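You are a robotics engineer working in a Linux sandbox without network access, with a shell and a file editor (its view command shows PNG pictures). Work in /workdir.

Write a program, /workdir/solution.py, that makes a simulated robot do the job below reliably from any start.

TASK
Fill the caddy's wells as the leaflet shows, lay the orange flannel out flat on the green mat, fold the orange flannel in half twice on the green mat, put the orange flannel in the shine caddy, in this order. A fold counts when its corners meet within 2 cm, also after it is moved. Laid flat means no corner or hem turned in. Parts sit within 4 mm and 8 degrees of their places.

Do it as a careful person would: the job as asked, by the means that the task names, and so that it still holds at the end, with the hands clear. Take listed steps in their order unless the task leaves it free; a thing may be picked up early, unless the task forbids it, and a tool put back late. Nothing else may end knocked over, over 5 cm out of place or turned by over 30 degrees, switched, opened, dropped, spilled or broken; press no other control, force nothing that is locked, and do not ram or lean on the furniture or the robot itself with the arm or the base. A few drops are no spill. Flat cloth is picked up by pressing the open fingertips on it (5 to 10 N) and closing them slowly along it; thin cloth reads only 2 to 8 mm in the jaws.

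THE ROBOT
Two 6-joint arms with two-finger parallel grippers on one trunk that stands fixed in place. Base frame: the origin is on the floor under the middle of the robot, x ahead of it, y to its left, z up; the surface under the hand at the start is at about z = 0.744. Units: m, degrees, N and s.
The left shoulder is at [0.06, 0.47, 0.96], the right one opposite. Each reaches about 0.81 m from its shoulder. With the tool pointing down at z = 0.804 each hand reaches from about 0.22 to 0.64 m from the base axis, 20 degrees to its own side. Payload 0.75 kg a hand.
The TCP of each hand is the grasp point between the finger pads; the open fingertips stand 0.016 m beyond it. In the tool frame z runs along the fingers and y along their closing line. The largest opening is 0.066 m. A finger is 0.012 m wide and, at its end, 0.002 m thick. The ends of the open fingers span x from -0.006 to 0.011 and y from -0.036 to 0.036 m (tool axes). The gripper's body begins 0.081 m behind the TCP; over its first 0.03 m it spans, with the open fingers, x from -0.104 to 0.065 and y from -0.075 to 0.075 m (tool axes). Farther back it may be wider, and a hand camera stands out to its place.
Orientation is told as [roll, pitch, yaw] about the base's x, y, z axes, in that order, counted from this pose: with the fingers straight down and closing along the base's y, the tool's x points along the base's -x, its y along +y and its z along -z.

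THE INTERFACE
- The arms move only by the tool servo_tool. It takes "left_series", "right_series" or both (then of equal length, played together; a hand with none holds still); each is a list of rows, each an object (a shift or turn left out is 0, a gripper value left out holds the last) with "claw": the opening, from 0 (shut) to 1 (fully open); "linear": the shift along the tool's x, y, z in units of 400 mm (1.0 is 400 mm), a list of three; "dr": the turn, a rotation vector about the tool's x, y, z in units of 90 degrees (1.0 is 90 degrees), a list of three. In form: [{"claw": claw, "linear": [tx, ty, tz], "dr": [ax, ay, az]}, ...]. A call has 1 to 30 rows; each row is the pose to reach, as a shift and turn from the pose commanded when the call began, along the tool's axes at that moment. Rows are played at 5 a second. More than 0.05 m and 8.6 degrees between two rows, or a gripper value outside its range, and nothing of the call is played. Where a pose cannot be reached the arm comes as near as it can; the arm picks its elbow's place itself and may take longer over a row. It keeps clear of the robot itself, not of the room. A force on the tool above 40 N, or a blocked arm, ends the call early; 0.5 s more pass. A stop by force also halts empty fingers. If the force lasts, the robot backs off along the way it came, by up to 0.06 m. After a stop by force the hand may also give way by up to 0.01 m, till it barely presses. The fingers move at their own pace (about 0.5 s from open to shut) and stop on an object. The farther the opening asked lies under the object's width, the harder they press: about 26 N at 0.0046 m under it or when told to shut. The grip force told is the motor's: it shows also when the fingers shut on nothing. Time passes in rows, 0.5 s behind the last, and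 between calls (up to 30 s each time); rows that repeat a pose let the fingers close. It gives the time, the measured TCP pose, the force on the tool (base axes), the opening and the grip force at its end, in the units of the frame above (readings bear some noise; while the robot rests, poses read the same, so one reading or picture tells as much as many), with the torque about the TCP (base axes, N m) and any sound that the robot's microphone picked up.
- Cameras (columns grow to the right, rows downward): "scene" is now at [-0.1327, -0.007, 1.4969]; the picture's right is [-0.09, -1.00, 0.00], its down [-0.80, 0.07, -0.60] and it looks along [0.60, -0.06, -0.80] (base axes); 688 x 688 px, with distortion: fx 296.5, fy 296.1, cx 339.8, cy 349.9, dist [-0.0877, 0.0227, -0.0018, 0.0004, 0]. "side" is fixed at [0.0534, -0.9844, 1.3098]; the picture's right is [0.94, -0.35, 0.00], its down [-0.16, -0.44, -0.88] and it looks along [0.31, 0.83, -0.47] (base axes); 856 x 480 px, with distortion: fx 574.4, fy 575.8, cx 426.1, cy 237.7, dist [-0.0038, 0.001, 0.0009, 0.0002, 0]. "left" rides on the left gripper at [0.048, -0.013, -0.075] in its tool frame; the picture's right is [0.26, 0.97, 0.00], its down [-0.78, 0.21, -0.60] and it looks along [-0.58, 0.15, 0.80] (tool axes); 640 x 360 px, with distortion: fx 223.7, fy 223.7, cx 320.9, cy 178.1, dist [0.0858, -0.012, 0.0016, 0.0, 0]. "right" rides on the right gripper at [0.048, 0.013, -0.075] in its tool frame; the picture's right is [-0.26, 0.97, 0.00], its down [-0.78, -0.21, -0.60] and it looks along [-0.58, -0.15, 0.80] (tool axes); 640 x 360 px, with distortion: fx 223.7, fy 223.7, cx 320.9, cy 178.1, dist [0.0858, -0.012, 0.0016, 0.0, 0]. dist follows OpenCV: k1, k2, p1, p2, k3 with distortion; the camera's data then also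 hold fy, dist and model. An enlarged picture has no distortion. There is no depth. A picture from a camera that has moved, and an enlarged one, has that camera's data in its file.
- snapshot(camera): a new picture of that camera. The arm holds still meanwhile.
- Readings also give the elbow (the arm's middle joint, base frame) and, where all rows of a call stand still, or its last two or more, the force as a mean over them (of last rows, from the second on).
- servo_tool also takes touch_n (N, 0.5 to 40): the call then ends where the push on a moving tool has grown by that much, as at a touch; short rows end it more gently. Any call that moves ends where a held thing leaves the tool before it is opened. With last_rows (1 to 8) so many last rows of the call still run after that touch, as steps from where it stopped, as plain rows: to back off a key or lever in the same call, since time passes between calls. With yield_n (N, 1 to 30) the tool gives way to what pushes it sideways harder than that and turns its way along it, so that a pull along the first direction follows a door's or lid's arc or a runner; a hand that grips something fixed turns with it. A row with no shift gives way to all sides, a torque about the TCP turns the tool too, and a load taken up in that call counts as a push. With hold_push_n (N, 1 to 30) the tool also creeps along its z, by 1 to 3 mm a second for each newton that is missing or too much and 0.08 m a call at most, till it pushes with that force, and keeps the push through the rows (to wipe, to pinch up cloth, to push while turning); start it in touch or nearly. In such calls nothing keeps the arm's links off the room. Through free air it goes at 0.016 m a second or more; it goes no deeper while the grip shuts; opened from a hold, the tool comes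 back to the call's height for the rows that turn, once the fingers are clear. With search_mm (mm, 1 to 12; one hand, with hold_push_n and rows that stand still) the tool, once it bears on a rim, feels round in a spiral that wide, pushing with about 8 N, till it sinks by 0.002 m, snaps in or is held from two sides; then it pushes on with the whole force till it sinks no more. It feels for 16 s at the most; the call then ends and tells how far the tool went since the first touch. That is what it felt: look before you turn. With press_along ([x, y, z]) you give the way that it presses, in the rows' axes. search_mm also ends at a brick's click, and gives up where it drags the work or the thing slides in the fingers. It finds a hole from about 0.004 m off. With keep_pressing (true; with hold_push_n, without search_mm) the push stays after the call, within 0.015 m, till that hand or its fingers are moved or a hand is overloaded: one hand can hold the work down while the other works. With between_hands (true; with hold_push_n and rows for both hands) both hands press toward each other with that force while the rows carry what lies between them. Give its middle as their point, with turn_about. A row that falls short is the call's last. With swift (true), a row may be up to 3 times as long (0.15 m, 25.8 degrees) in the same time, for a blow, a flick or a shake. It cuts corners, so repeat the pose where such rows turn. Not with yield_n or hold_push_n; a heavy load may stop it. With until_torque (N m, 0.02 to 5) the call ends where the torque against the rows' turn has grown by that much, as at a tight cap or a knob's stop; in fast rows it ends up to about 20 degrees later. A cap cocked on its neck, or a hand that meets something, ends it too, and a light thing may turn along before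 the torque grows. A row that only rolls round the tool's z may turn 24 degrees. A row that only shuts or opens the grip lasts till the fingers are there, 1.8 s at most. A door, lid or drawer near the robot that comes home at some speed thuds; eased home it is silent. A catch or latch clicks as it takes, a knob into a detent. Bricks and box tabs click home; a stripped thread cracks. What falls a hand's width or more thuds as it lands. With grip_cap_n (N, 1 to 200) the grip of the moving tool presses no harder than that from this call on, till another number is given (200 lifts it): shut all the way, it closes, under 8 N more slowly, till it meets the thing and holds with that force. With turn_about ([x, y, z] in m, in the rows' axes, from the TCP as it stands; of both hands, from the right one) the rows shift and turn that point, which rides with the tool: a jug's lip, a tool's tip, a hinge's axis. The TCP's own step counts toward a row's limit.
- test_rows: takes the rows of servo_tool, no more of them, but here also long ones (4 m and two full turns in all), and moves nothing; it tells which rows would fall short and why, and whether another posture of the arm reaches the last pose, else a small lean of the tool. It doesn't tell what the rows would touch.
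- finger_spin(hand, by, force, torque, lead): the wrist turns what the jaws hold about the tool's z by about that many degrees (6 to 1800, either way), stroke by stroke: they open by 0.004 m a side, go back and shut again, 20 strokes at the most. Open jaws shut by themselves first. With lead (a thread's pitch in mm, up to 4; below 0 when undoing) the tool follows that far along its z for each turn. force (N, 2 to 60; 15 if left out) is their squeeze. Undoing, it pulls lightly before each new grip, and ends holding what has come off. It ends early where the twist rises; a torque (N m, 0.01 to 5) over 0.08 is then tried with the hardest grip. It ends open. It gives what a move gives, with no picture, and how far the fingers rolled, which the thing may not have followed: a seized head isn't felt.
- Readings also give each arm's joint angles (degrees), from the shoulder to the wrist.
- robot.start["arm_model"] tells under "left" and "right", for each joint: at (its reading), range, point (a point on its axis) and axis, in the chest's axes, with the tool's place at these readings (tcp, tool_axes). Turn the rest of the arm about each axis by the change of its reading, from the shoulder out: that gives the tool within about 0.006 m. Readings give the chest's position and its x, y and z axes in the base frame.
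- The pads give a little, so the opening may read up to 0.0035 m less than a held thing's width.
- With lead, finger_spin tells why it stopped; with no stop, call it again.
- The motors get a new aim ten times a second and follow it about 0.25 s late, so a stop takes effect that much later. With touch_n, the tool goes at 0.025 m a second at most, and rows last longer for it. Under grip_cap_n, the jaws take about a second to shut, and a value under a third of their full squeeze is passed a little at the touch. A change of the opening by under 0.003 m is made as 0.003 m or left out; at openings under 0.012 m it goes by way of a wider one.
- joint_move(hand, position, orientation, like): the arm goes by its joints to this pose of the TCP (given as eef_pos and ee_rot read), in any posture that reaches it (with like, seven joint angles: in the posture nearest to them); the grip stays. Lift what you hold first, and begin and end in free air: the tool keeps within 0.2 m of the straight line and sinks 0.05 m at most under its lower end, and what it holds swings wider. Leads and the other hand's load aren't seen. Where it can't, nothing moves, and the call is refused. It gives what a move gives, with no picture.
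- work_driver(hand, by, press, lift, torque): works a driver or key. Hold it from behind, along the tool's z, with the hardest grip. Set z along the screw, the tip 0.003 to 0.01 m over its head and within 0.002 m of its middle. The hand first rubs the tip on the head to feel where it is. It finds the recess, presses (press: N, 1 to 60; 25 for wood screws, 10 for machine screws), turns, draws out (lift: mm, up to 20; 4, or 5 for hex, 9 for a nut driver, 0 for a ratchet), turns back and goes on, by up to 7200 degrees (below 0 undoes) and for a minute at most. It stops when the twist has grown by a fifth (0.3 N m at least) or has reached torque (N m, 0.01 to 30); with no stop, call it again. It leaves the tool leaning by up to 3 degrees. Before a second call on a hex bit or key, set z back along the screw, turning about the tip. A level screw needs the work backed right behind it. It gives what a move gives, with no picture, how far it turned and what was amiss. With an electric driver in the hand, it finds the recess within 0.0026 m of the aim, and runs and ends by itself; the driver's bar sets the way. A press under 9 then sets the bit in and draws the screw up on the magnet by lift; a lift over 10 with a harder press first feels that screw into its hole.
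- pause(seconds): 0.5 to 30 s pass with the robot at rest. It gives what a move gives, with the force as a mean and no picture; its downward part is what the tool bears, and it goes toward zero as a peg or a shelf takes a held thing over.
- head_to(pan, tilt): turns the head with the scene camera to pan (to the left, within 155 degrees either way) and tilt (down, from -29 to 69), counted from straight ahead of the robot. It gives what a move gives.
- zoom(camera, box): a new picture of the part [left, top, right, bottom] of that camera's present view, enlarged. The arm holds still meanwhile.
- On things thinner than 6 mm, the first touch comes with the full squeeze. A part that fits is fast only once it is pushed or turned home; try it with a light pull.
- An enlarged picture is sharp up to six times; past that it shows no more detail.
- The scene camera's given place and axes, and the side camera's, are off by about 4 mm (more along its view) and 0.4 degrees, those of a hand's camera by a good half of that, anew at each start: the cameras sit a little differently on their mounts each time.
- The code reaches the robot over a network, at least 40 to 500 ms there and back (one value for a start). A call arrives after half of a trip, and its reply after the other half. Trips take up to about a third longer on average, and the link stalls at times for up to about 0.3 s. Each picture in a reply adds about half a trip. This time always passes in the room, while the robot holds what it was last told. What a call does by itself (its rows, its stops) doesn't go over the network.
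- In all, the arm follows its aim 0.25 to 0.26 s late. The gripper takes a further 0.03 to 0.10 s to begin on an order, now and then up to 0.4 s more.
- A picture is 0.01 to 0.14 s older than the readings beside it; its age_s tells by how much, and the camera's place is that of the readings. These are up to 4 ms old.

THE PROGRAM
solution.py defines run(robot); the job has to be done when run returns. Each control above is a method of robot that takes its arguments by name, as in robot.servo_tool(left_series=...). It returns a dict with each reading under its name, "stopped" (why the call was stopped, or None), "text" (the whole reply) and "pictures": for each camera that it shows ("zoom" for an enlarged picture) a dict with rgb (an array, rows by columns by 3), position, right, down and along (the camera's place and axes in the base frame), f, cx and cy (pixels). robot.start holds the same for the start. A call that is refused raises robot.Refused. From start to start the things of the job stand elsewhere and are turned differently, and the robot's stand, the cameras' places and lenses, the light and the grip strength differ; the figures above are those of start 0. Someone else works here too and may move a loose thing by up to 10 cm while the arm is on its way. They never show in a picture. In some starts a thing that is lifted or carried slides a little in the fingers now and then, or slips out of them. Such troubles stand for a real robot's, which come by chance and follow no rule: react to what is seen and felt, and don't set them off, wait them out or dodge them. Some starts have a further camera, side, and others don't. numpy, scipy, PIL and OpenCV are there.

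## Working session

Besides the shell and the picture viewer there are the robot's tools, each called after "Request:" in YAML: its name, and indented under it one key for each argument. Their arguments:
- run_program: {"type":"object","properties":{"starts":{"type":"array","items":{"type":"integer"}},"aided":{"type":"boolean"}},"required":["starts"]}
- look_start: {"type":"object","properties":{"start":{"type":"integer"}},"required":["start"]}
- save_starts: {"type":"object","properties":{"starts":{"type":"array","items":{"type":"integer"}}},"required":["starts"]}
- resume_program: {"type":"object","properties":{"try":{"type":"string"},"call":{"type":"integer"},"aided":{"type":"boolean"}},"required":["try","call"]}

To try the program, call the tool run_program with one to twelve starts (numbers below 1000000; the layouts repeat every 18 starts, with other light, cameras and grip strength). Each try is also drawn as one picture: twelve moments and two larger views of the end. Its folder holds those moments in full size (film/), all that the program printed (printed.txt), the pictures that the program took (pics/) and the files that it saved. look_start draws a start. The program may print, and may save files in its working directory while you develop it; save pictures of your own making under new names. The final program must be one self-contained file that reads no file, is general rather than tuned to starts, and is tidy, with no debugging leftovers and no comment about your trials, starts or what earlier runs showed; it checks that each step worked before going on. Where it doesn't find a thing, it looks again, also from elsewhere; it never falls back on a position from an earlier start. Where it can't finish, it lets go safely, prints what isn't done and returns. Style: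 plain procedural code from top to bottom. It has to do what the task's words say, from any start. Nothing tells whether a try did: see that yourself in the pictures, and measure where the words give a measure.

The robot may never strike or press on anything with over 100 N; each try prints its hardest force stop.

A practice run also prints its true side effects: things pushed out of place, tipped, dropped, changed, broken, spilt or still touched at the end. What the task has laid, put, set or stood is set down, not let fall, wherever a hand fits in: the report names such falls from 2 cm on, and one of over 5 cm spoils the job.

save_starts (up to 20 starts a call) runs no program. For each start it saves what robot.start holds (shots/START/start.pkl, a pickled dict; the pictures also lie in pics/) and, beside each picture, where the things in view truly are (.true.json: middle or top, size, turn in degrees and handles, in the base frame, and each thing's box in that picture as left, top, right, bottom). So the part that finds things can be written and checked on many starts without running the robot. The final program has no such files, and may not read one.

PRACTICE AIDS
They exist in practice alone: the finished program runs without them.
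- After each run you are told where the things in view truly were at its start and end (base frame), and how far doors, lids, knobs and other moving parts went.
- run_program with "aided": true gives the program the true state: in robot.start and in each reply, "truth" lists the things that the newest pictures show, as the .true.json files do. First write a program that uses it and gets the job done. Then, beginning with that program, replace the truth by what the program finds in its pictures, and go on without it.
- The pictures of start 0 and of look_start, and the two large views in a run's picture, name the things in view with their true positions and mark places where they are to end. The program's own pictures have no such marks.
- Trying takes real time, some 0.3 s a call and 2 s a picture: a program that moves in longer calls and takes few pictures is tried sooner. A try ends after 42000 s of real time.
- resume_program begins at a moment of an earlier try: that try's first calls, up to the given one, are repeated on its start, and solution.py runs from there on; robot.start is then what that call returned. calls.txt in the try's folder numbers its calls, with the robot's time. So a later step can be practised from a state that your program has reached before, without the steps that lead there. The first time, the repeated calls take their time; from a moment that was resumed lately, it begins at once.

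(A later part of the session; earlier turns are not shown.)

```bash
cd /workdir; cat dev/35_flannel.py dev/40_cloth.py
```

```text
# ---------------------------------------------------------------- seeing the flannel

FLANNEL = 0.27  # the length of its sides
FIRST_STRIPE = 0.064  # how far from each hem a red stripe runs
SPREAD = 0.016  # a hem that shows less amiss than this has nothing turned in
CLOTH_Z = 0.745
CELL = 0.001


def tints_at(view, points):
    """The warmth, redness and glow seen at points. The flannel's warmth is over 1 where it faces the camera, less on folds."""
    colours = sample(log_colours(view, 0.6), project(view, points))
    red, green, blue = np.moveaxis(np.where(colours > 0, colours - state["bench"], 0), -1, 0)
    redness = red - green - 0.39 * (red - blue)
    red = np.where(colours[..., 0] > math.log(256), np.maximum(red, green + 0.7 * (green - blue)), red)  # overexposed
    return red - blue, redness, 1.8 * red - blue


def stripes_in(warmth, redness, mask):
    """How much redder than the rest of the flannel each place is, without the sheen of its slopes."""
    return redness - np.median(redness[mask]) - 0.25 * np.maximum(np.median(warmth[mask]) - warmth, 0)


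def map_flannel(view, low, high, cell=CELL):
    """Maps of the flannel from above, or None."""
    grid = level_grid(low, high, cell, CLOTH_Z)
    warmth, redness, glow = tints_at(view, grid)
    over_caddy = np.all(np.abs(to_frame(state["caddy"], grid)[..., :2] - [0.008, -0.008]) < CADDY_HALF + 0.012 + cell, -1)
    cores = patches(opened(glow > 1.0, 3), 0.0004 / cell ** 2)
    near = cv2.distanceTransform(np.uint8(~np.any(cores, 0)), cv2.DIST_L2, 3) * cell < 0.012 if cores else False
    found = patches(near & np.where(over_caddy, glow > 1.0, warmth > 0.4), 0.008 / cell ** 2)
    if not found:
        return None
    mask = max(found, key=lambda patch: np.maximum(glow[patch] - 1.1, 0).sum())
    return {"grid": grid, "warmth": warmth, "stripes": stripes_in(warmth, redness, mask), "mask": filled(mask)}


def outline_of(flannel):
    """The outline as evenly spaced points, anticlockwise from above."""
    rows = max(cv2.findContours(flannel["mask"].astype(np.uint8), cv2.RETR_EXTERNAL, cv2.CHAIN_APPROX_NONE)[0], key=len)
    points = gaussian_filter1d(flannel["grid"][rows[:, 0, 1], rows[:, 0, 0]], 0.8, axis=0, mode="wrap")
    if cv2.contourArea(points[:, :2].astype(np.float32), True) < 0:
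        points = points[::-1]
    points = np.r_[points, points[:1]]
    run = np.r_[0, np.cumsum(np.linalg.norm(np.diff(points, axis=0), axis=1))]
    return np.stack([np.interp(np.arange(0, run[-1], CELL), run, points[:, k]) for k in range(3)], -1)


def mapped(flannel, name, points):
    """Values of one of the flannel's maps at points."""
    cells = (np.asarray(points) - flannel["grid"][0, 0])[..., 1::-1] / CELL
    return sample(flannel[name].astype(np.float32), cells)


def stripe_depths(flannel, start, end, parts=3):
    """How far to the left of a line a stripe runs along it, in so many parts of its length."""
    depths = np.arange(0.011, 0.102, CELL)
    lines = start + np.linspace(0.04, 0.96, 60)[:, None, None] * (end - start) + depths[:, None] * np.cross(UP, unit(end - start))
    redness = gaussian_filter1d(mapped(flannel, "stripes", lines), 1.0, axis=1)
    contrast = np.clip(redness[:, 7:-7] - np.maximum(redness[:, :-14], redness[:, 14:]), -0.02, 0.15)
    return depths[7:-7][contrast.reshape(parts, 60 // parts, -1).mean(1).argmax(1)]


def dent_depths(flannel, start, end):
    """How far to the left of a line the flannel begins, at a hundred places along it."""
    depths = np.arange(-0.02, 0.08, CELL)
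    lines = np.linspace(start, end, 100)[:, None] + depths[:, None] * np.cross(UP, unit(end - start))
    return depths[((mapped(flannel, "mask", lines) > 0.5) | (depths == depths[-1])).argmax(1)]


def courses(outline, blur):
    """The bearing of the outline at each of its points, smoothed over so many of them."""
    tangents = gaussian_filter1d(outline, blur, axis=0, order=1, mode="wrap")
    return np.arctan2(tangents[:, 1], tangents[:, 0])


def stripe_contrast(flannel, starts, bearings, reaches):
    """How clearly a stripe runs along each ray from starts, up to 1."""
    ways = np.stack([np.cos(bearings), np.sin(bearings), 0 * bearings], -1)[..., None, None, :]
    points = starts[..., None, None, :] + reaches[:, None, None] * ways + np.c_[[-0.007, 0.0, 0.007]] * np.cross(UP, ways)
    redness = np.where(mapped(flannel, "mask", points) > 0.99, mapped(flannel, "stripes", points), np.nan)
    return np.nan_to_num(np.clip(redness[..., 1] - redness[..., ::2].max(-1), -0.05, 0.2)).mean(-1) / 0.2


def hem_signs(flannel):
    """For each point of the outline: how clearly a stripe meets it squarely, and how much it looks like a thin edge."""
    outline, course = flannel["outline"], courses(flannel["outline"], 12)
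    slants = np.radians(np.arange(-60, 61, 7.5))
    contrast = stripe_contrast(flannel, outline[:, None], course[:, None] + math.pi / 2 + slants, np.arange(0.004, 0.032, 0.002))
    best = contrast.max(1)
    crossing = (best == maximum_filter1d(best, 31, mode="wrap")) * np.clip(3 * best - 0.5, 0, 1) * np.exp(
        -(slants[contrast.argmax(1)] / 0.6) ** 4)
    inward = np.stack([-np.sin(course), np.cos(course), 0 * course], -1)
    beside = stripe_contrast(flannel, outline[:, None] + np.c_[np.arange(0.052, 0.071, 0.002)] * inward[:, None],
                             np.repeat(course[:, None], 10, 1), np.arange(-0.012, 0.013, 0.003)).max(1)
    return crossing, np.clip(2 * beside, 0, 1), mapped(flannel, "warmth", outline + 0.003 * inward) - np.percentile(flannel["warmth"][flannel["mask"]], 60)


def find_hems(flannel):
    """Stretches of the outline, running anticlockwise, each with a score that tells how much it looks like a hem.

    Three stripes cross a hem squarely, and a fourth runs beside it."""
    outline, fine = flannel["outline"], courses(flannel["outline"], 4)
    bends = np.abs(wrapped(np.roll(fine, -10) - np.roll(fine, 10)))
    kinks = (bends > 0.85) & (bends == maximum_filter1d(bends, 15, mode="wrap"))
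    crossing, beside, rim = hem_signs(flannel)
    runs = []
    for middle in {*np.flatnonzero(crossing > 0.1), *range(0, len(outline), 40)}:
        halves, stripes = [], 0.6 * crossing[middle]
        for way in (-1, 1):
            half = (middle + way * np.arange(170)) % len(outline)
            stripe = 55 + np.argmax(crossing[half[55:100]])
            crossed = crossing[half[stripe]] * (np.abs(wrapped(fine[half[:stripe - 8]] - fine[middle])).max() < 1.2)
            first, last = (stripe + 10, stripe + 60) if crossed > 0.1 else (0, 135)
            halves.append(half[:first + np.argmax(np.r_[kinks[half[first:last]], True]) + 1])
            stripes += crossed
        run = np.r_[halves[0][:0:-1], halves[1]]
        chord = outline[run[-1]] - outline[run[0]]
        length = np.linalg.norm(chord)
        if length > 0.13:
            runs.append(((0.3 + stripes) * (1 + beside[run].mean()) * math.exp(2 * min(np.median(rim[run]), -0.1))
                         * length ** 3 / (CELL * len(run)) ** 2 * (1 - 0.25 * unit(chord)[1]), run))
    hems = []
    for score, run in sorted(runs, key=lambda run: -run[0]):
        if not any(run[len(run) // 2] in hem for _, hem in hems):
            hems.append((score, run))
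    return [(score, outline[hem]) for score, hem in hems]


def near_hem(flannel, yaw):
    """The left and right corner of the edge that faces the robot, and by how much it differs from a spread hem."""
    outline = outline_of(flannel)
    depth = outline @ heading(yaw)
    edge = outline[(depth < depth.min() + 0.06) & (np.abs(wrapped(courses(outline, 4) - yaw + math.pi / 2)) < 0.9)]
    dx, dy, x, y = cv2.fitLine(edge[:, :2].astype(np.float32) / CELL, cv2.DIST_HUBER, 0, 0.01, 0.01).ravel()
    frame = (x * CELL, y * CELL, yaw + wrapped(math.atan2(dy, dx) + math.pi / 2 - yaw, math.pi))
    local = to_frame(frame, flannel["grid"][flannel["mask"]])
    ends = np.percentile(local[local[:, 0] < 0.04, 1], (99.8, 0.2))
    left, right = from_frame(frame, [[0.0, end, CLOTH_Z] for end in ends])
    gaps = np.linalg.norm(outline - np.array([left, right])[:, None], axis=2).min(1)
    state["why"] = np.round(1000 * np.array([*gaps, np.abs(dent_depths(flannel, left, right)[6:-6]).max(), *(stripe_depths(flannel, left, right) - FIRST_STRIPE), ends[0] - ends[1]]))
    return left, right, max(*gaps, np.abs(dent_depths(flannel, left, right)[6:-6]).max(), 0.7 * abs(ends[0] - ends[1] - FLANNEL),
                            np.abs(stripe_depths(flannel, left, right) - FIRST_STRIPE).max())


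def fit_box(outline):
    """The corners where the four straight sides of an outline meet: far left, near left, near right, far right."""
    yaw = wrapped(math.radians(cv2.minAreaRect(outline[:, :2].astype(np.float32))[2]), math.pi / 2)
    local = to_frame((0, 0, yaw), outline)
    low, high = local.min(0), local.max(0)
    sides = []
    for axis, bound in ((0, high), (1, high), (0, low), (1, low)):
        share = (local[:, 1 - axis] - low[1 - axis]) / (high - low)[1 - axis]
        side = outline[(np.abs(local[:, axis] - bound[axis]) < 0.4 * (high - low)[axis]) & (np.abs(share - 0.5) < 0.36)]
        if len(side) < 10:
            return from_frame((0, 0, yaw), [[high[0], high[1], CLOTH_Z], [low[0], high[1], CLOTH_Z],
                                            [low[0], low[1], CLOTH_Z], [high[0], low[1], CLOTH_Z]])
        dx, dy, x, y = cv2.fitLine(side[:, :2].astype(np.float32) / CELL, cv2.DIST_HUBER, 0, 0.01, 0.01).ravel()
        sides.append(np.cross([x * CELL, y * CELL, 1.0], [dx, dy, 0.0]))
    meets = np.cross(sides, np.roll(sides, -1, 0))
    return np.c_[meets[:, :2] / meets[:, 2:], [CLOTH_Z] * 4]


def describe(flannel):
    flannel["outline"] = outline_of(flannel)
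    flannel["middle"] = flannel["grid"][flannel["mask"]].mean(0)
    flannel["area"] = flannel["mask"].sum() * CELL ** 2
    flannel["box"] = box = fit_box(flannel["outline"])
    flannel["sides"] = np.linalg.norm(box - np.roll(box, 1, 0), axis=1)
    flannel["gaps"] = np.linalg.norm(flannel["outline"] - box[:, None], axis=2).min(1)
    flannel["dents"] = np.array([dent_depths(flannel, box[k], box[(k + 1) % 4]) for k in range(4)])
    flannel["tucks"] = FIRST_STRIPE - np.array([stripe_depths(flannel, box[k], box[(k + 1) % 4]) for k in range(4)])
    flannel["frame"] = np.r_[box.mean(0)[:2], bearing(box[0] + box[3] - box[1] - box[2])]
    return flannel


def look_at_flannel():
    """Finds the flannel in a wide view and maps it from an enlarged one. The hands must be out of the way."""
    for attempt in range(3):
        view = scene_view()
        state["bench"] = bench_seen(view)
        rough = map_flannel(view, BENCH_LOW, BENCH_HIGH, 0.003)
        if rough is not None:
            points = rough["grid"][rough["mask"]]
            low, high = points.min(0) - 0.025, points.max(0) + 0.025
            flannel = map_flannel(scene_zoom(corners_of(np.r_[(low + high)[:2] / 2, 0], (high - low) / 2, CLOTH_Z)),
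                                  low, high)
            if flannel is not None:
                return describe(flannel)
    raise Trouble("the flannel was not found")


# ---------------------------------------------------------------- handling cloth


def pressing(hand, point, facing, pitch=0, tilt=np.zeros(3)):
    """A free pose with both fingertips on the surface at a point, pitched about as asked, or None."""
    for lean in sorted(range(-44, 45, 2), key=lambda lean: abs(lean - pitch)):
        heel = 0.0035 + 0.003 * abs(math.sin(math.radians(lean)))
        pose = leaning(hand, surface_at(point) + heel * UP, facing, heading(facing), [lean], tilt)
        if pose is not None:
            return pose
    return None


def thickness(hand):
    """What the shut jaws hold, with what their squeeze takes away."""
    return opening(hand) + 0.000022 * state["readings"][hand + "_finger_force"]


def holding(hands):
    return all(opening(hand) > 0.001 for hand in hands)


def bear_down(hands, push):
    """Has the motors press the fingertips straight down with a force, where they stand."""
    aims = {}
    for hand in hands:
        q, first = readings_for(hand, *state["goal"][hand]), state["aim"][hand]
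        state["push"][hand], state["going"][hand] = push, np.array([0.0, push > 0, 0.0, 0.0, 0.0, 0.0])
        aims[hand] = [blend(hand, first, motor_aim(hand, q, state["going"][hand]), share, False) for share in (0.25, 0.5, 0.75, 1.0)]
    play(aims)


def slide_jaws(shifts, width):
    """Brings the pressing jaws slowly to a width, while each hand moves by its shift. Near their end they shut at once."""
    first, starts, push = max(opening(hand) for hand in shifts), goals(shifts), max(state["push"].values())
    for _ in range(4):
        now = max(opening(hand) for hand in shifts)
        widths = np.linspace(now, width, math.ceil(abs(width - now) / 0.0045 + 1e-6) + 1)[1:]
        widths = np.repeat(np.r_[widths[:-1][widths[:-1] > 0.012], width], 2)
        shares = (np.convolve(np.r_[now, widths], [0.5, 0.5], "valid") - first) / (width - first)
        if not follow({hand: [shifted(starts[hand], shift * share) for share in shares] for hand, shift in shifts.items()},
                      widths=widths)["stopped"]:
            break
        for hand, shift in shifts.items():
            state["goal"][hand] = shifted(starts[hand], shift * (opening(hand) - first) / (width - first))
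        bear_down(shifts, push)
    set_jaws({hand: width for hand in shifts})


def rise(hands, shift):
    """Lifts the hands off the surface that they pressed on."""
    bear_down(hands, 0.0)
    go(goals(hands), shift, step=0.012)


def press(poses, push):
    """Sets the fingertips down exactly, from just above, and presses."""
    go(poses, 0.004 * UP, step=0.007)
    settle(poses, 0.0008, 3)
    go(poses, step=0.004)
    bear_down(poses, push)


def pinch(poses, shifts, width, push=8.0, lift=0.02 * UP):
    """From above their poses, presses the open fingertips on the cloth, closes them along it and lifts a little.

    Each hand moves by its shift as the jaws gather the cloth. One that stays empty tries again, more firmly."""
    empty = poses
    for more in (0.0, 3.0):
        go(empty, 0.025 * UP, step=0.02, jaws=width)
        press(empty, push + more)
        peek(empty, "push")
        slide_jaws({hand: shifts[hand] for hand in empty}, 0.0)
        peek(empty, "shut")
        rise(empty, lift)
        peek(empty, "up")
        empty = {hand: pose for hand, pose in empty.items() if thickness(hand) < 0.0017}
        if not empty:
            return True
    return False


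def let_go(hands):
    """Opens the jaws over the cloth and lifts them clear of it."""
    set_jaws({hand: 0.04 for hand in hands}, 4)
    go(goals(hands), 0.06 * UP, step=0.02)


def pat(point):
    """Presses the cloth down at a point with the shut fingertips of the nearer hand."""
    hand = nearer_first(point)[0]
    pose = pressing(hand, point, bearing(outward(hand, point)))
    if pose is not None:
        approach({hand: pose}, 0.1)
        go({hand: pose}, 0.04 * UP, step=0.02, jaws=0.0)
        settle([hand], 0.001, 2)
        go({hand: pose}, 0.003 * UP, step=0.006)
        bear_down([hand], 10.0)
        rise([hand], 0.08 * UP)


def stroke(end, way, push=6.0):
    """One finger holds the cloth down while the other strokes it along a way to an end. False if no hand reaches it."""
    for pitch, hand in itertools.product((0, 14, 28), nearer_first(end)):
        facing = bearing(way) + math.copysign(math.pi / 2, np.cross(way, outward(hand, end))[2])
        last = pressing(hand, end - FULL_OPENING / 2 * way, facing, pitch, 2.5 * way)
        first = last and shifted(last, -0.028 * way)
        if first and is_free(hand, *first):
            log("STROKE", hand, end, "%.0f" % math.degrees(facing), pitch)
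            park([other(hand)])
            approach({hand: first})
            go({hand: first}, 0.03 * UP, step=0.02, jaws=FULL_OPENING - 0.056)
            press({hand: first}, push)
            go({hand: last}, 0.001 * UP, step=0.003, jaws=FULL_OPENING)
            peek([hand], "swept")
            rise([hand], 0.06 * UP)
            return True
    return False


def crimp(point, way):
    """Raises a low ridge at a point and opens it again, so that a hem that stood up beside it lies down."""
    for pitch, hand in itertools.product((0, 14, 28), nearer_first(point)):
        facing = bearing(way) + math.copysign(math.pi / 2, np.cross(way, outward(hand, point))[2])
        pose = pressing(hand, point, facing, pitch)
        if pose is not None:
            approach({hand: pose})
            go({hand: pose}, 0.03 * UP, step=0.02, jaws=0.038)
            press({hand: pose}, 8.0)
            set_jaws({hand: 0.022}, 6)
            set_jaws({hand: 0.044}, 8)
            rise([hand], 0.06 * UP)
            return


def smooth_corner(flannel):
    """Strokes outward over the corner that lacks most."""
    corner, gap = flannel["box"][flannel["gaps"].argmax()], flannel["gaps"].max()
    way = level(corner - flannel["middle"])
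    return stroke(corner - max(0.003, 2 * gap - 0.045) * way, way)


def drag(starts, ends):
    """Presses the shut fingertips of both hands on the cloth at two points and slides it. False if they can't reach."""
    for hands, facing in itertools.product((HANDS, HANDS[::-1]), np.radians([70, 55, 40, 25, 10])):
        first, last = ({hand: pressing(hand, point, -SIDE[hand] * facing, 10) for hand, point in zip(hands, points)}
                       for points in (starts, ends))
        if None not in [*first.values(), *last.values()] and apart(first) and apart(last):
            approach(first)
            go(first, 0.02 * UP, step=0.02, jaws=0.0)
            press(first, 5.0)
            go(last, step=0.008)
            rise(HANDS, 0.06 * UP)
            return True
    return False


def slide_flannel(flannel, place):
    """Draws the open flannel to a place by the two corners that lead. False if the hands can't do that."""
    corners = corners_of((0.0, 0.0, 0.0), (0.105, 0.105), CLOTH_Z)
    lead = corners[np.argsort(corners @ to_frame(flannel["frame"], np.r_[place[:2], 0.0]))[2:]]
    lead = lead[np.argsort(-lead[:, 1])]
    return drag(from_frame(flannel["frame"], lead), from_frame(place, lead))
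```

```bash
cd /workdir; cat dev/45_hems.py dev/50_flatten.py dev/70_stow.py dev/80_job.py dev/e50.py dev/dbg.py
```

```text
# ---------------------------------------------------------------- holding the flannel by a hem

HEM = 0.03  # how much of a hem is gathered into the jaws
HEM_WIDTH = 0.04
SIDE_GAP = 0.018  # how far from its ends both hands pinch a hem
HANGING = 0.24  # how far the flannel hangs down from them
FACE_TO_FACE = {"left": math.pi, "right": 0.0}
# Reach and rise of the hands as the free hem meets the mat. It has to brush the mat first, or it tucks under.
BRUSH = ((-0.087, 0.042), (-0.087, 0.022), (-0.04, 0.009), (0.008, -0.004), (0.053, -0.036), (0.097, -0.077), (0.14, -0.108),
         (0.18, -0.132))


def line_of(left, right):
    """The middle, bearing and length of the line from a point on the right to one on the left."""
    return (left + right) / 2, bearing(left - right), np.linalg.norm((left - right)[:2])


def hem_spot(hem, index):
    """A point of a hem, and the way into the flannel from there."""
    near = hem[max(index - 14, 0):index + 15]
    return near.mean(0), np.cross(UP, level(near[-1] - near[0]))


def hem_grip(hand, spot, toward, pitch):
    """A pose with the open jaws astride a hem at a spot, facing along the hem toward a point, or None."""
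    point, inward = spot
    inside, along = point + (HEM - HEM_WIDTH / 2) * inward, np.cross(inward, UP)
    if np.all(np.abs(to_frame(state["caddy"], inside)[:2]) < CADDY_HALF + 0.025):
        return None
    return pressing(hand, inside, bearing(along if along @ (toward - point) > 0 else -along), pitch)


def hem_grips(spots):
    """Poses of both hands at two spots of a hem, or None if they have no room there."""
    for pitch in (14, 22, 30):
        poses = {hand: hem_grip(hand, spots[hand], spots[other(hand)][0], pitch) for hand in HANDS}
        if None in poses.values():
            break
        if apart(poses):
            return poses
    return None


def pinch_hem(poses, spots):
    """Gathers a hem against the fingers that stand on the cloth. False, with the hands clear, if one stays empty."""
    approach({hand: shifted(pose, -0.015 * heading(attitude(pose[1])[0])) for hand, pose in poses.items()})
    if pinch(poses, {hand: (HEM_WIDTH / 2 + 0.001) * spots[hand][1] for hand in poses}, HEM_WIDTH):
        log("HEM", ["%.4f" % thickness(hand) for hand in poses])
        return True
    let_go(poses)
    return False


def hem_hold(place, reach, height, span):
    """Poses of the hands that face each other, span apart, at a height over the mat and so far beyond a place."""
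    middle, across = from_frame(place, [reach, 0.0, MAT_Z + height]), place[2] + math.pi / 2
    for least in range(0, 50, 6):
        poses = {hand: carrying(hand, middle + SIDE[hand] * span / 2 * heading(across), across + FACE_TO_FACE[hand],
                                14 * heading(across + FACE_TO_FACE[hand]), least) for hand in HANDS}
        if apart(poses):
            break
    return poses


def carry_hem(place, stages, span, step):
    """Takes the hem in both hands through stages, each a reach beyond a place and a height."""
    path = [hem_hold(place, reach, height, span) for reach, height in stages]
    follow({hand: [poses[hand] for poses in path] for hand in HANDS}, step=step)


def brush_stages(place, length):
    """The stages that land a hem, this far below the hands, at a place. They keep clear of the robot's stand."""
    reaches, rises = np.transpose(BRUSH)
    lacking = np.maximum(PLATFORM_X + 0.025 - place[0] - reaches[:3], 0)
    return np.c_[reaches + np.r_[lacking, lacking[2] * np.array([0.6, 0.4, 0.2, 0.0, 0.0])], length + rises]


def lift_by_hem(poses, spots, span, place):
    """Both hands pinch a hem, peel the flannel off and carry it, this far apart, to a place. False if they missed."""
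    if not pinch_hem(poses, spots):
        return False
    middle, across, _ = line_of(held_point("left"), held_point("right"))
    peeled = np.r_[(middle + 0.04 * (spots["left"][1] + spots["right"][1]))[:2], across - math.pi / 2]
    reach, height = brush_stages(place, HANGING)[0]
    way = np.r_[from_frame(place, [reach, 0.0, 0.0])[:2] - peeled[:2], wrapped(place[2] - peeled[2])]
    path = [hem_hold(peeled, 0.0, 0.18, span)] + [hem_hold(peeled + share * way, 0.0, height, span) for share in np.linspace(0, 1, 5)]
    follow({hand: [poses[hand] for poses in path] for hand in HANDS}, step=0.025)
    return holding(HANDS)


def land_hem(place, span, lowerings):
    """Lands the free hem of the hanging flannel at a place, and again from other heights till it lies spread there.

    Gives the frame at the middle of that hem, or None if it isn't spread, and the frame that the hands went along."""
    region = corners_of(np.r_[from_frame(place, [0.03, 0, 0])[:2], place[2]], (0.1, FLANNEL / 2 + 0.05), CLOTH_Z)
    track, free, miss = place, None, np.zeros(3)
    for count, (lower, change) in enumerate(zip(lowerings, np.diff(lowerings, prepend=0.0))):
        track = np.r_[from_frame(track, [change, 0.0, 0.0] - miss)[:2], place[2]]
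        stages = brush_stages(track, HANGING - lower)
        if count:
            carry_hem(track, [(0.09, stages[0, 1])], span, 0.03)
        carry_hem(track, stages[:2], span, 0.025)
        peek(HANDS, "hang")
        carry_hem(track, stages[2:], span, 0.06)
        flannel = map_flannel(scene_zoom(region), region.min(0), region.max(0))
        VIEWS[-1][1]["tag"] = "look free"; cloth("free")
        if flannel is None or not holding(HANDS):
            return None, track
        left, right, flaw = near_hem(flannel, place[2])
        log("FREE", np.ravel([to_frame(place, c)[:2] for c in (left, right)]), "flaw %.3f" % flaw)
        middle, across, _ = line_of(left, right)
        free = np.r_[middle[:2], across - math.pi / 2] if flaw < SPREAD else None
        miss = to_frame(place, middle) * (flaw < SPREAD, flaw < 2 * SPREAD, 0.0)
        if free is not None and miss[0] > -0.017 and abs(miss[1]) < 0.012:
            break
    return free, track


def lay_out(start, span):
    """Lays the rest of the flannel down beyond its landed hem, and sweeps the held hem out, short of the leaflet."""
    room = MAT_HALF - 0.012 - to_frame(state["mat"], np.r_[start[:2], 0.0])[0]
    reach = min(FLANNEL - HEM, room)
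    carry_hem(start, [(reach - 0.02, 0.06), (reach, 0.018)], span, 0.02)
    set_jaws({hand: 0.022 for hand in HANDS}, 3)
    carry_hem(start, [(min(reach + 0.045, room), 0.015)], span, 0.009)
    go(goals(HANDS), 0.045 * UP, step=0.02)


def near_spots(flannel):
    """The spots for both hands at the very ends of the near hem, so that its corners can't curl."""
    left, right, _ = near_hem(flannel, state["mat"][2])
    along, dents = level(right - left), dent_depths(flannel, left, right)
    ends = [end + SIDE[hand] * 0.012 * along + np.median(dent) * np.cross(UP, along)
            for hand, end, dent in zip(HANDS, (left, right), (dents[3:10], dents[-10:-3]))]
    return {hand: (end, np.cross(UP, level(ends[1] - ends[0]))) for hand, end in zip(HANDS, ends)}


# ---------------------------------------------------------------- laying the flannel flat

def work_place():
    """The frame on the mat where the flannel is to lie: as near the middle between the arms as the mat allows."""
    wanted = to_frame(state["mat"], [0.445, 0.0, 0.0]) * (0.55, 1.0, 1.0)
    return np.r_[from_frame(state["mat"], np.clip(wanted, (-0.02, -0.03, 0.0), (0.042, 0.03, 0.0)))[:2], state["mat"][2]]


def landing():
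    """The frame at the middle of the flannel's near hem, when it lies at that place."""
    return np.r_[from_frame(work_place(), [-FLANNEL / 2, 0.0, 0.0])[:2], state["mat"][2]]


def lane():
    """The frame at which both hands take a hem best, clear of the caddy and of the bench's edge."""
    return np.array([landing()[0], max(landing()[1], 0.0), state["mat"][2]])


def is_spread(flannel):
    """Whether the flannel lies in one layer, with nothing turned in but perhaps the tips of its corners."""
    dents = np.abs(flannel["dents"][:, 20:-20]).max()
    log("FLAT? dents %.3f gaps %.3f tucks %.3f" % (dents, flannel["gaps"].max(), flannel["tucks"].max()))
    return (dents < SPREAD and flannel["gaps"].max() < 0.045 and flannel["tucks"].max() < 0.013
            and flannel["sides"].min() > 0.955 * FLANNEL and flannel["area"] > 0.95 * FLANNEL ** 2)


def is_flat(flannel):
    return is_spread(flannel) and flannel["gaps"].max() < SPREAD and flannel["area"] > 0.98 * FLANNEL ** 2


def lies_on_mat(flannel):
    return np.abs(to_frame(state["mat"], flannel["box"])[:, :2]).max() < MAT_HALF + 0.012


def trail(hand):
    """Lifts the held flannel till it hangs free and trails it to the left, between the arms."""
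    point, end = held_point(hand), np.array([lane()[0] + 0.06, 0.18 + lane()[1] if hand == "left" else 0.15, 0.0])
    start, facing = at_height([end[0], max(end[1] - 0.45, state["mat"][1] - 0.15)], 0.0), -SIDE[hand] * math.pi / 2
    rolls = [wrapped(angle - bearing(outward(hand, place))) for angle, place in ((facing_of(hand), point), (facing, start))]
    path = []
    for share, z in ((0.0, 0.86), (0.1, 1.0), (0.3, 1.12), (0.6, 1.13), (1.0, 1.11)):
        place = at_height(point + share * (start - point), z)
        path.append(carrying(hand, place, bearing(outward(hand, place)) + rolls[0] + share * (rolls[1] - rolls[0])))
    follow({hand: path}, step=0.04)
    follow({hand: [carrying(hand, at_height(start + share * (end - start), MAT_Z + height), facing)
                   for share, height in ((0.3, 0.3), (0.58, 0.23), (0.82, 0.11), (0.93, 0.035), (1.0, 0.012))]}, step=0.03)


def release():
    """Lays down whatever the hands hold and clears them away."""
    held = [hand for hand in HANDS if 0.001 < opening(hand) < 0.015]
    if len(held) == 1 and held_point(held[0])[2] > MAT_Z + 0.06:
        park([other(held[0])])
        trail(held[0])
    if held:
        let_go(held)
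    park(HANDS)


def hang_out(flannel):
    """One hand lifts the flannel by a place as far from its middle as it can reach, and trails it between the arms."""
    depths = cv2.distanceTransform(flannel["mask"].astype(np.uint8), cv2.DIST_L2, 3) * CELL
    points = flannel["grid"][::6, ::6][depths[::6, ::6] > 0.015]
    for point in points[np.argsort(-np.linalg.norm(points - flannel["middle"], axis=1))]:
        hand, in_caddy = "left" if point[1] > 0 else "right", to_frame(state["caddy"], point)
        if np.all(np.abs(in_caddy - TRAY_MIDDLE)[:2] < 0.07) or np.any(np.abs(in_caddy[:2]) > CADDY_HALF + 0.03):
            pose = pressing(hand, point, bearing(outward(hand, point)))
            if pose is not None:
                log("HANG OUT", hand, point)
                approach({hand: pose})
                if pinch({hand: pose}, {hand: np.zeros(3)}, HEM_WIDTH):
                    trail(hand)
                return
    raise Trouble("the flannel is out of reach")


def draw(hem):
    """One hand pinches a hem toward its leading end and pulls it to the lane. False if no hand can do that."""
    side = "left" if hem[len(hem) // 2][1] > lane()[1] else "right"
    target = at_height([max(lane()[0] + 0.025, 0.33), lane()[1] - SIDE[side] * 0.04], MAT_Z + 0.03)
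    for share, hand in itertools.product((0.22, 0.12, 0.0, -0.15), (side, other(side))):
        point, inward = spot = hem_spot(hem, round(len(hem) * (0.5 + SIDE[side] * share)))
        if np.linalg.norm((target - point)[:2]) < 0.05 or level(target - point) @ inward > 0.4:
            continue
        pose = hem_grip(hand, spot, point + SIDE[hand] * np.cross(inward, UP), 0)
        if pose is not None:
            log("DRAW", hand, point, "%.0f" % math.degrees(bearing(inward)), target)
            if pinch_hem({hand: pose}, {hand: spot}):
                facing = lane()[2] - SIDE[hand] * math.pi / 2 - SIDE[side] * 0.17
                follow({hand: [carrying(hand, at_height(point + 0.1 * (target - point), target[2]), facing_of(hand)),
                               carrying(hand, target, facing), carrying(hand, target - 0.014 * UP, facing)]}, step=0.02)
                go(goals([hand]), -HEM_WIDTH / 2 * heading(lane()[2]), step=0.005, jaws=HEM_WIDTH)
                go(goals([hand]), 0.06 * UP, step=0.02)
            return True
    return False


def turned_in(flannel, hem):
    """The width of a strip that is turned in along the side at the start of a hem and at its end, of a nearly open flannel."""
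    first, last = (np.linalg.norm(flannel["box"] - end, axis=1).argmin() for end in (hem[0], hem[-1]))
    amiss = np.median(np.abs(flannel["tucks"][[first - 1, last]]), 1)
    lacking = FLANNEL - np.linalg.norm(flannel["box"][first] - flannel["box"][last])
    return lacking * (amiss == amiss.max()) * (0.015 < lacking < 0.045 and flannel["area"] > 0.8 * FLANNEL ** 2)


def turn_over(flannel, hem):
    """Both hands lift the flannel by the ends of a hem and lay it down away from the robot. False if they have no room."""
    strips = turned_in(flannel, hem)
    gaps = np.round((SIDE_GAP + strips[:, None] + [0.0, 0.015, 0.03]) / CELL).astype(int)
    for (first, last), hands in itertools.product(sorted(itertools.product(*gaps), key=sum), (HANDS, HANDS[::-1])):
        spots = dict(zip(hands, (hem_spot(hem, first), hem_spot(hem, len(hem) - 1 - last))))
        poses = hem_grips(spots) if spots["left"][0][1] > spots["right"][0][1] - 0.05 else None
        if poses is not None:
            course = np.r_[hem[first:len(hem) - last:25], [hem[-1 - last]]]
            span = min(np.linalg.norm(np.diff(course, axis=0), axis=1).sum(), FLANNEL - 2 * SIDE_GAP)
            place = landing() if len(hem) * CELL > 0.8 * FLANNEL else lane()
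            log("TURN", hands[0], first, last, len(hem), np.ravel([spots[h][0][:2] for h in hands]), "span %.3f" % span)
            if lift_by_hem(poses, spots, span, place):
                free, track = land_hem(place, span, (0.0, 0.012))
                lay_out(track if free is None else np.r_[free[0], track[1:]], span)
            return True
    return False


def open_out(flannel):
    """Turns the flannel over by a likely hem, or draws a much likelier one within reach. False if neither can be done."""
    moves = [(weight * score, weight, hem) for score, hem in find_hems(flannel)[:4] for weight in (1.0, 0.4)]
    return any(turn_over(flannel, hem) if weight == 1.0 else draw(hem)
               for _, weight, hem in sorted(moves, key=lambda move: -move[0]))


def lay_flat():
    """Works on the flannel until it lies flat on the mat, and gives its map."""
    best, idle, strokes = 0.0, 0, 0
    for count in range(STYLE["rounds"]):
        flannel = seen("look round%d" % count)[0]
        flat = is_flat(flannel)
        if flat and lies_on_mat(flannel):
            return flannel
        if is_spread(flannel) and flannel["gaps"].max() >= SPREAD and strokes < 3 and smooth_corner(flannel):
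            strokes += 1
        else:
            idle = 0 if flannel["area"] > min(1.05 * best, 0.8 * FLANNEL ** 2) else idle + 1
            best, strokes = max(best, flannel["area"]), 0
            if idle == 4 or not (flat and slide_flannel(flannel, work_place()) or open_out(flannel)):
                best = 0.0
                hang_out(flannel)
        release()
    raise Trouble("the flannel would not lie flat")


# ---------------------------------------------------------------- putting the flannel in the caddy

TRAY_MIDDLE = np.array([0.04, 0.0, 0.0])  # in the caddy's frame
TRAY_HALF = np.array([0.0975, 0.115])
# The way of the closed corner over the tray's left wall: left of the tray's middle, height over its floor, and turn.
STOW_PATH = ((0.2, 0.023, -0.2), (0.15, 0.05, -0.4), (0.08, 0.05, -0.6), (0.0, 0.05, -0.6), (-0.05, 0.03, -0.6),
             (-0.07, 0.008, -0.6))


def stow(flannel):
    """The right hand pinches the closed corner, which keeps the layers together, and draws the flannel into the tray."""
    find_caddy([])
    corner = flannel["box"][closed_corner(flannel)]
    inward = level(flannel["box"].mean(0) - corner)
    pose = pressing("right", corner + 0.017 * inward, bearing(np.cross(inward, UP)), 0, 3.0 * inward)
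    if pose is None:
        raise Trouble("the folded flannel is out of reach")
    approach({"right": pose})
    if not pinch({"right": pose}, {"right": 0.023 * inward}, 0.05, 9.0, 0.012 * UP):
        return
    log("THICK %.4f" % thickness("right")); cloth("up")
    start = to_frame(state["caddy"], held_point("right")) - TRAY_MIDDLE
    stages = [stage for stage in STOW_PATH[:-1] if stage[0] < start[1]] + [STOW_PATH[-1]]
    follow({"right": [carrying("right", from_frame(state["caddy"], TRAY_MIDDLE + [0.016, left, TRAY_Z + height]),
                               state["caddy"][2] + math.pi / 4 + angle) for left, height, angle in stages]}, step=0.012)
    cloth("laid")
    set_jaws({"right": 0.03}, 4)
    go(goals(["right"]), 0.09 * UP, step=0.015)


def is_stowed(flannel):
    inside = np.abs(to_frame(state["caddy"], flannel["box"]) - TRAY_MIDDLE)[:, :2] < TRAY_HALF + (0.025, 0.008)
    return is_quartered(flannel) and inside.all()


# ---------------------------------------------------------------- the job

def carry_out(step, flannel, as_before, as_wanted):
    """Repeats a step while the flannel still lies as before. Gives its map once it lies as wanted, else None."""
    for _ in range(4):
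        step(flannel)
        release()
        flannel = seen("look " + step.__name__)[0]
        if as_wanted(flannel):
            return flannel
        if not as_before(flannel):
            break
    return None


def fold_and_put_away(undone):
    """Lays the flannel flat, folds it twice and puts it in the caddy. Where a step spoils it, all begins again."""
    for _ in range(STYLE["tries"]):
        undone[:] = STEPS[1:]
        flannel = lay_flat()
        undone[:] = STEPS[2:]
        flannel = carry_out(first_fold, flannel, is_flat, is_doubled)
        flannel = flannel and carry_out(second_fold, flannel, is_doubled, is_quartered)
        if flannel:
            undone[:] = STEPS[3:]
            flannel = carry_out(stow, press_corners(flannel), is_quartered, is_stowed)
            if flannel and is_stowed(press_corners(flannel)):
                undone.clear()
                return
    raise Trouble("the folds did not hold")


STEPS = ("fill the caddy's wells", "lay the flannel flat on the mat", "fold it twice", "put it in the caddy")

def finishing(f, order):
    for k in order:
        c, ways = top_corner(f)
        if k == "s": stroke(c + 0.022 * ways[1] + 0.003 * ways[0], -ways[0])
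        if k == "a": crimp(c + 0.025 * ways[0] + 0.022 * ways[1], ways[0])
        if k == "b": crimp(c + 0.022 * ways[0] + 0.025 * ways[1], ways[1])
        release()
        f = seen("look ironed" if k == "s" else "look crimped " + k)[0]
    return f

@guarded
def run(robot):
    prepare(robot)
    fill_wells()
    mark("filled")
    PEEK.update(["opened"])
    STYLE["rounds"] = 10
    order = ("ab", "ba")[int(state["lens"]["f"] * 1000) % 2]
    log("VARIANT", order)
    f = lay_flat()
    f = carry_out(first_fold, f, is_flat, is_doubled) or seen("look first_fold")[0]
    PEEK.update(["up"])
    f = carry_out(second_fold, f, is_doubled, is_quartered) or seen("look second_fold")[0]
    PEEK.clear()
    f = finishing(f, order)
    f = carry_out(stow, f, lambda f: f["middle"][1] > state["caddy"][1] + 0.2, is_stowed) or seen("look stow")[0]
    press_corners(f)
    log("PAIRS", pairs(cloth("end")))


import pickle, time, copy, base64, zlib
CALLS = []
VIEWS = []
MARKS = {}
BASE = [0]
_command = command
def command(name, **arguments):
    try:
        reply = _command(name, **arguments)
    except state["robot"].Refused as e:
        log("REFUSED", name, str(e)[:200]); raise
    if reply.get("truth"):
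        state.setdefault("truth", {}).update({t["name"]: t for t in reply["truth"]})
    CALLS.append((name, arguments, {k: v for k, v in reply.items() if k not in ("pictures",)}))
    if reply.get("stopped"): log("STOPPED", name, str(reply["stopped"])[:150])
    for m in re.findall(r"\w+ hand out of reach.*", reply.get("text", "")): log("SHORT", m[:5], m[55:160])
    return reply
def _keep(f):
    def g(*a, **k):
        v = f(*a, **k); VIEWS.append((len(CALLS), dict({k: x for k, x in v.items() if k != "rgb"}, truth=dict(state.get("truth", {}))))); return v
    return g
hand_view, scene_zoom, scene_view = _keep(hand_view), _keep(scene_zoom), _keep(scene_view)
def log(*a):
    with np.printoptions(precision=4, suppress=True, linewidth=250), open("log.txt", "a") as f:
        print(BASE[0] + len(CALLS), "t%.0f" % state["readings"]["clock"], *a, file=f)
def thing(name):
    return state.get("truth", {}).get(name) or [t for t in state["robot"].start["truth"] if t["name"] == name][0]
def show(hand, tag=""):
    p, R = hand_pose(hand); g, G = state["goal"][hand]; r = state["readings"]
    log(tag, hand, p, "miss", np.round((p - g) * 1000, 1), np.round(np.degrees(turn_between(G, R)), 1), "F", r[hand + "_wrist_force"], "w", r[hand + "_grip_width"], r[hand + "_finger_force"])
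def _plain():
    s = {k: v for k, v in state.items() if k not in ("robot", "lens", "readings")}
    s["lens"] = dict({k: v for k, v in state["lens"].items() if k not in ("rgb", "colours")}, shape=state["lens"]["rgb"].shape)
    s["readings"] = {k: v for k, v in state["readings"].items() if k not in ("pictures", "text", "truth")}
    return copy.deepcopy(s)
def mark(name):
    MARKS[name] = (BASE[0] + len(CALLS), _plain()); log("MARK", name); dump()
def restore(robot):
    ms = pickle.loads(zlib.decompress(base64.b64decode(SAVED)))
    n, s = min(ms if isinstance(ms, list) else [ms], key=lambda m: abs(m[1]["readings"]["clock"] - robot.start["clock"]) + np.abs(np.subtract(m[1]["readings"]["left_eef_pos"], robot.start["left_eef_pos"])).sum() * 1000)
    BASE[0] = n; state["push"] = {h: 0.0 for h in HANDS}; state["astray"] = set(); state.update(s); state["robot"] = robot
    state["lens"]["rgb"] = np.zeros(state["lens"]["shape"], np.uint8)
    log("RESTORED", robot.start.get("clock"))
def dump():
    pickle.dump((CALLS, VIEWS, _plain()), open("log.pkl", "wb")); pickle.dump(MARKS, open("marks.pkl", "wb"))
def guarded(f):
    def run(robot):
        try:
            f(robot)
        except Exception:
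            import traceback
            log(traceback.format_exc()); print(traceback.format_exc().splitlines()[-1][-80:])
        dump()
    return run
def prepare(robot):
    begin(robot)
    key = tuple(round(float(v), 2) for v in (state["lens"]["f"], state["lens"]["cx"]))
    known = [v for k, v in pickle.loads(zlib.decompress(base64.b64decode(CACHE))).items() if k[-2:] == key]
    park(HANDS)
    if known:
        state.update(known[0])
        for hand in HANDS: state["goal"][hand] = hand_pose(hand)
        log("cached calibration")
    else:
        survey()
        for hand in HANDS:
            calibrate(hand); park([hand])
        mark("calibrated")
def cloth(tag=""):
    t = thing("orange flannel"); c = np.array(t["own_corners"])
    log("CLOTH", tag, t["lies_open"], t["own_corners"], "top", t["top_z"], "sides", np.linalg.norm(c - np.roll(c, 1, 0), axis=1))
    return c + np.r_[state["mat"][:2] - thing("green mat")["top"][:2], 0]
def cloth_now():
    return np.array(thing("orange flannel")["own_corners"])
def look(tag, centre=None, r=0.22):
    m = state["mat"] if centre is None else centre
    scene_zoom(corners_of([m[0], m[1], 0], (r, r), MAT_Z if centre is None else centre[2]))
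    return cloth(tag)
STYLE = {"rounds": 12, "tries": 1, "jaws": 0.05, "grip": 0.06, "bias": 0.004}
PEEK = set()
def pairs(c): return np.round(1000 * np.sort([np.linalg.norm(a - b) for i, a in enumerate(c) for b in c[:i]]))
def seen(tag):
    f = look_at_flannel(); VIEWS[-1][1]["tag"] = tag
    c = cloth("%s A %.3f S %s G %s N %.0f %s" % (tag, f["area"] / FLANNEL ** 2, np.round(f["sides"] * 1000), np.round(f["gaps"] * 1000), 1000 * near_hem(f, state["mat"][2])[2], state["why"]))
    mark(tag + "." * sum(k.rstrip(".") == tag for k in MARKS))
    if "fold" in tag or "carried" in tag or "missed" in tag: log("PAIRS", pairs(c))
    return f, c
def peek(hands, tag):
    for hand in hands:
        if tag in ("push", "shut", "up", "laid", "opened", "swept"):
            r = state["readings"]; g = state["goal"][hand]
            log("  ", tag, hand, tips_of(hand), "miss", np.round((hand_pose(hand)[0] - g[0]) * 1000, 1), "lean %.0f" % math.degrees(math.acos(min(-g[1][2, 2], 1))), "Fz", r[hand + "_wrist_force"][2], "w", r[hand + "_grip_width"], r[hand + "_finger_force"])
        if tag in PEEK and tag not in ("hang", "laid", "opened"): hand_view(hand, (140, 30, 500, 270)); VIEWS[-1][1]["tag"] = "s " + tag + " " + hand
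    if tag in ("down", "opened") and "both" in PEEK:
        state["lens"] = state["lens"]; scene_zoom(corners_of([0.38, 0, 0], (0.01, 0.01), MAT_Z)); cloth(tag)
    if tag in PEEK and tag in ("hang", "laid", "opened"):
        m = np.mean([tips_of(h) for h in hands], 0); m[2] = (m[2] + MAT_Z) / 2
        scene_zoom(corners_of([m[0], m[1], 0], (0.2 if tag == "hang" else 0.12,) * 2, m[2])); VIEWS[-1][1]["tag"] = "look " + tag; cloth(tag)
```

```bash
cd /workdir
cat dev/t70.py; python3 dev/t70.py runs/101_start9 runs/101_start11 runs/101_start19 runs/101_start22 runs/101_start26 2>&1 | cut -c1-170
```

```text
# corners relative to the lowest one, per stage: t70.py runs...
import sys,re,ast,numpy as np
for run in sys.argv[1:]:
    print('==',run, [l.split('VARIANT')[1].strip() for l in open(run+'/log.txt') if 'VARIANT' in l])
    for l in open(run+'/log.txt'):
        m=re.match(r'(\d+) t\d+ CLOTH (look (first_fold|ironed|patted|stow|carried|second_fold|missed|crimped|squeezed)|stowed|end|up|laid|opened|patted|set)\b.*?(\[\[.*?\]\])',l)
        if not m: continue
        c=np.array(ast.literal_eval(m.group(4)))*1000
        d=np.linalg.norm(c[:,None]-c[None],axis=2); dxy=np.linalg.norm((c[:,None]-c[None])[...,:2],axis=2)
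        tag=m.group(2).replace('look ','')
        if d.max()>200:
            o=np.argsort(-c[:,1]); L=c[o[:2]]; R=c[o[2:]]
            L=L[np.argsort(L[:,2])]; R=R[np.argsort(R[:,2])]
            print('%4s %-11s L %s z0 %.0f R %s z0 %.0f'%(m.group(1),tag,np.round(L[1]-L[0]).astype(int),L[0,2]-744,np.round(R[1]-R[0]).astype(int),R[0,2]-744))
        else:
            b=np.argmin(c[:,2])
            print('%4s %-11s'%(m.group(1),tag),' '.join('(%3.0f %3.0f %2.0f)'%tuple(p) for p in c-np.r_[c[b,:2],744]),'max3 %.0f maxxy %.0f'%(d.max(),dxy.max()))
== runs/101_start9 ['ab']
 318 first_fold  L [ 5 -7 15] z0 1 R [-1  1  4] z0 1
 337 laid        (  0   0  1) (  7  -6 12) ( 18 -66 24) ( 30 -58 32) max3 72 maxxy 68
 339 laid        (  0   0  1) (  7  -7 12) ( 18 -66 20) ( 30 -59 29) max3 72 maxxy 68
 341 opened      (  0   0  1) (  7  -6 10) ( 13   7 40) ( 25  -2 31) max3 42 maxxy 25
 346 second_fold (  0   0  1) (  6  -6 10) (  2  13 25) ( 20   7 21) max3 29 maxxy 21
 361 crimped     (  0   0  1) (  7  -8 10) (  0  11 13) ( 19   7 10) max3 22 maxxy 20
 377 crimped     (  0   0  1) (  8  -9  9) (  1  12 12) ( 30   8 10) max3 32 maxxy 31
 391 up          (  0   0  1) (  8 -10  9) (  0  11 12) ( 28   8 11) max3 31 maxxy 29
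 393 laid        (  0   0  3) (  6  -8 17) (  8   6 21) ( 26  -7 21) max3 32 maxxy 27
 398 stow        (  0   0  3) (  4  -6 15) (  7   8 22) ( 25  -5 20) max3 31 maxxy 25
 400 stow        (  0   0  3) (  4  -6 15) (  7   8 22) ( 25  -5 20) max3 31 maxxy 25
 411 patted      (  0   0  3) (  6  -5 14) ( 10   8 20) ( 24  -4 15) max3 27 maxxy 24
 411 end         (  0   0  3) (  6  -5 14) ( 10   8 20) ( 24  -4 15) max3 27 maxxy 24
== runs/101_start11 ['ab']
 325 first_fold  L [-10   3   1] z0 4 R [18 -3  1] z0 4
 344 laid        (  0   0  3) ( 26 -61 14) ( 25 -58 31) ( 12  -3  5) max3 69 maxxy 66
 346 laid        (  0   0  1) ( 27 -60 13) ( 24 -57 31) ( 11  -1  5) max3 69 maxxy 66
 348 opened      (  0   0  1) ( 25 -16 29) ( 21  14 24) (  4  -1  3) max3 41 maxxy 30
 353 second_fold (  0   0  1) ( 11  10 25) ( 11  26  6) (  0   0  3) max3 29 maxxy 28
 368 crimped     (  0   0  1) (  8  10 22) ( 10  26  6) (  0  -1  3) max3 29 maxxy 29
 383 crimped     (  0   0  1) ( -2  14 11) (  9  25  3) ( -1  -1  2) max3 28 maxxy 28
 397 up          (  0   0  1) ( -2  14 12) ( 10  25  3) ( -1  -1  3) max3 28 maxxy 28
 399 laid        (  0   0  3) (  9  -1 17) ( 25   4 11) (  0  -1  5) max3 27 maxxy 25
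 404 stow        (  0   0  3) (  9   1 17) ( 25   5 10) (  0   0  5) max3 26 maxxy 25
 406 stow        (  0   0  3) (  9   1 17) ( 25   5 10) (  0   0  5) max3 26 maxxy 25
 417 patted      (  0   0  3) (  8   1 16) ( 26   5 10) (  0   0  5) max3 27 maxxy 26
 417 end         (  0   0  3) (  8   1 16) ( 26   5 10) (  0   0  5) max3 27 maxxy 26
== runs/101_start19 ['ab']
 320 first_fold  L [-4 16  8] z0 1 R [-7  4  1] z0 1
 339 laid        ( -8  19 11) (  2 -49 39) ( 12 -50 13) (  0   0  1) max3 74 maxxy 72
 341 laid        ( -8  18 10) (  4 -41 44) ( 14 -45 16) (  0   0  1) max3 69 maxxy 67
 343 opened      ( -7  19 11) ( -4  17 23) ( 11   1 31) (  0   0  1) max3 32 maxxy 25
 348 second_fold ( -7  19 11) ( -5  17 23) (  6  11 22) (  0   0  1) max3 28 maxxy 20
 363 crimped     (-13  18 10) ( -6  17 19) (  5  12 12) (  0   0  1) max3 25 maxxy 22
 378 crimped     (-12  19 11) ( -5  18 19) (  5  14 12) (  0   0  1) max3 26 maxxy 22
 392 up          (-12  19 12) ( -4  17 19) (  4  15 11) (  0   0  1) max3 25 maxxy 22
 394 laid        (  6  -1 11) ( 11  -8 21) ( 14 -13 14) (  0   0  3) max3 23 maxxy 19
 399 stow        (  6   0 11) ( 11  -7 20) ( 14 -12 13) (  0   0  3) max3 21 maxxy 18
 401 stow        (  6   0 11) ( 11  -7 20) ( 14 -12 13) (  0   0  3) max3 21 maxxy 18
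 412 patted      (  5   0 11) (  9  -5 18) ( 14 -12 11) (  0   0  3) max3 20 maxxy 18
 412 end         (  5   0 11) (  9  -5 18) ( 14 -12 11) (  0   0  3) max3 20 maxxy 18
== runs/101_start22 ['ab']
 325 first_fold  L [  0 -13  10] z0 11 R [ 4  2 10] z0 1
 344 laid        (  0   0  8) ( 19 -74 21) ( -1 -49 36) (  5 -14 19) max3 77 maxxy 76
 346 laid        (  0   0  7) ( 22 -72 20) ( -2 -44 37) (  6 -13 19) max3 76 maxxy 75
 348 opened      (  0   0  4) (  0 -20 28) ( -7  -6 18) (  5 -11 16) max3 31 maxxy 20
 353 second_fold (  0   0  4) ( -1 -20 27) ( -6  -6 17) (  6 -11 16) max3 30 maxxy 20
 369 crimped     (  0   0  4) ( -1 -20 21) (-10  -6  9) ( -1  -4 11) max3 26 maxxy 20
 384 crimped     (  0   0  4) ( -6 -18 18) (-10  -5  7) ( -1  -3 10) max3 24 maxxy 19
 398 up          (  0   0  4) ( -5 -17 19) ( -9  -5  8) (  0  -2 10) max3 23 maxxy 18
 400 laid        (  0   0  7) (-10 -18 22) ( -9  -2 13) ( -1  -3 16) max3 25 maxxy 21
 405 stow        (  0   0  7) (-11 -16 22) ( -9  -1 13) ( -1  -2 15) max3 25 maxxy 19
 416 patted      (  0   0  7) (-10 -16 22) ( -9  -1 12) ( -1  -1 14) max3 24 maxxy 19
 416 end         (  0   0  7) (-10 -16 22) ( -9  -1 12) ( -1  -1 14) max3 24 maxxy 19
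== runs/101_start26 ['ab']
 323 first_fold  L [-10  18  16] z0 1 R [5 8 5] z0 2
 342 laid        (-11  15 16) (  1 -16 40) (  5 -55 13) (  0   0  1) max3 72 maxxy 72
 344 laid        (-11  15 16) (  5   2 41) (  7 -38 10) (  0   0  1) max3 56 maxxy 56
 346 opened      ( -9  14 18) ( -2  20 17) ( -1  18 23) (  0   0  1) max3 28 maxxy 20
 351 second_fold ( -9  15 18) ( -2  20 17) ( -2  19 22) (  0   0  1) max3 28 maxxy 20
 366 crimped     (-12  16 11) ( -4  21 12) ( -2  22 13) (  0   0  1) max3 25 maxxy 22
 381 crimped     (-13  16  9) ( -6  21  8) ( -5  20 14) (  0   0  1) max3 24 maxxy 22
 395 up          (-12  18 10) ( -4  22  8) ( -2  19 15) (  0   0  1) max3 24 maxxy 22
 397 laid        (  6  -1 14) ( 16  -6 12) ( 13 -12 18) (  0   0  3) max3 23 maxxy 18
 402 stow        (  7  -1 14) ( 16  -6 11) ( 13 -12 17) (  0   0  3) max3 23 maxxy 18
 404 stow        (  7  -1 14) ( 16  -6 11) ( 13 -12 17) (  0   0  3) max3 23 maxxy 18
 415 patted      (  6  -1 13) ( 16  -6 11) ( 13 -11 15) (  0   0  3) max3 21 maxxy 17
 415 end         (  6  -1 13) ( 16  -6 11) ( 13 -11 15) (  0   0  3) max3 21 maxxy 17
```

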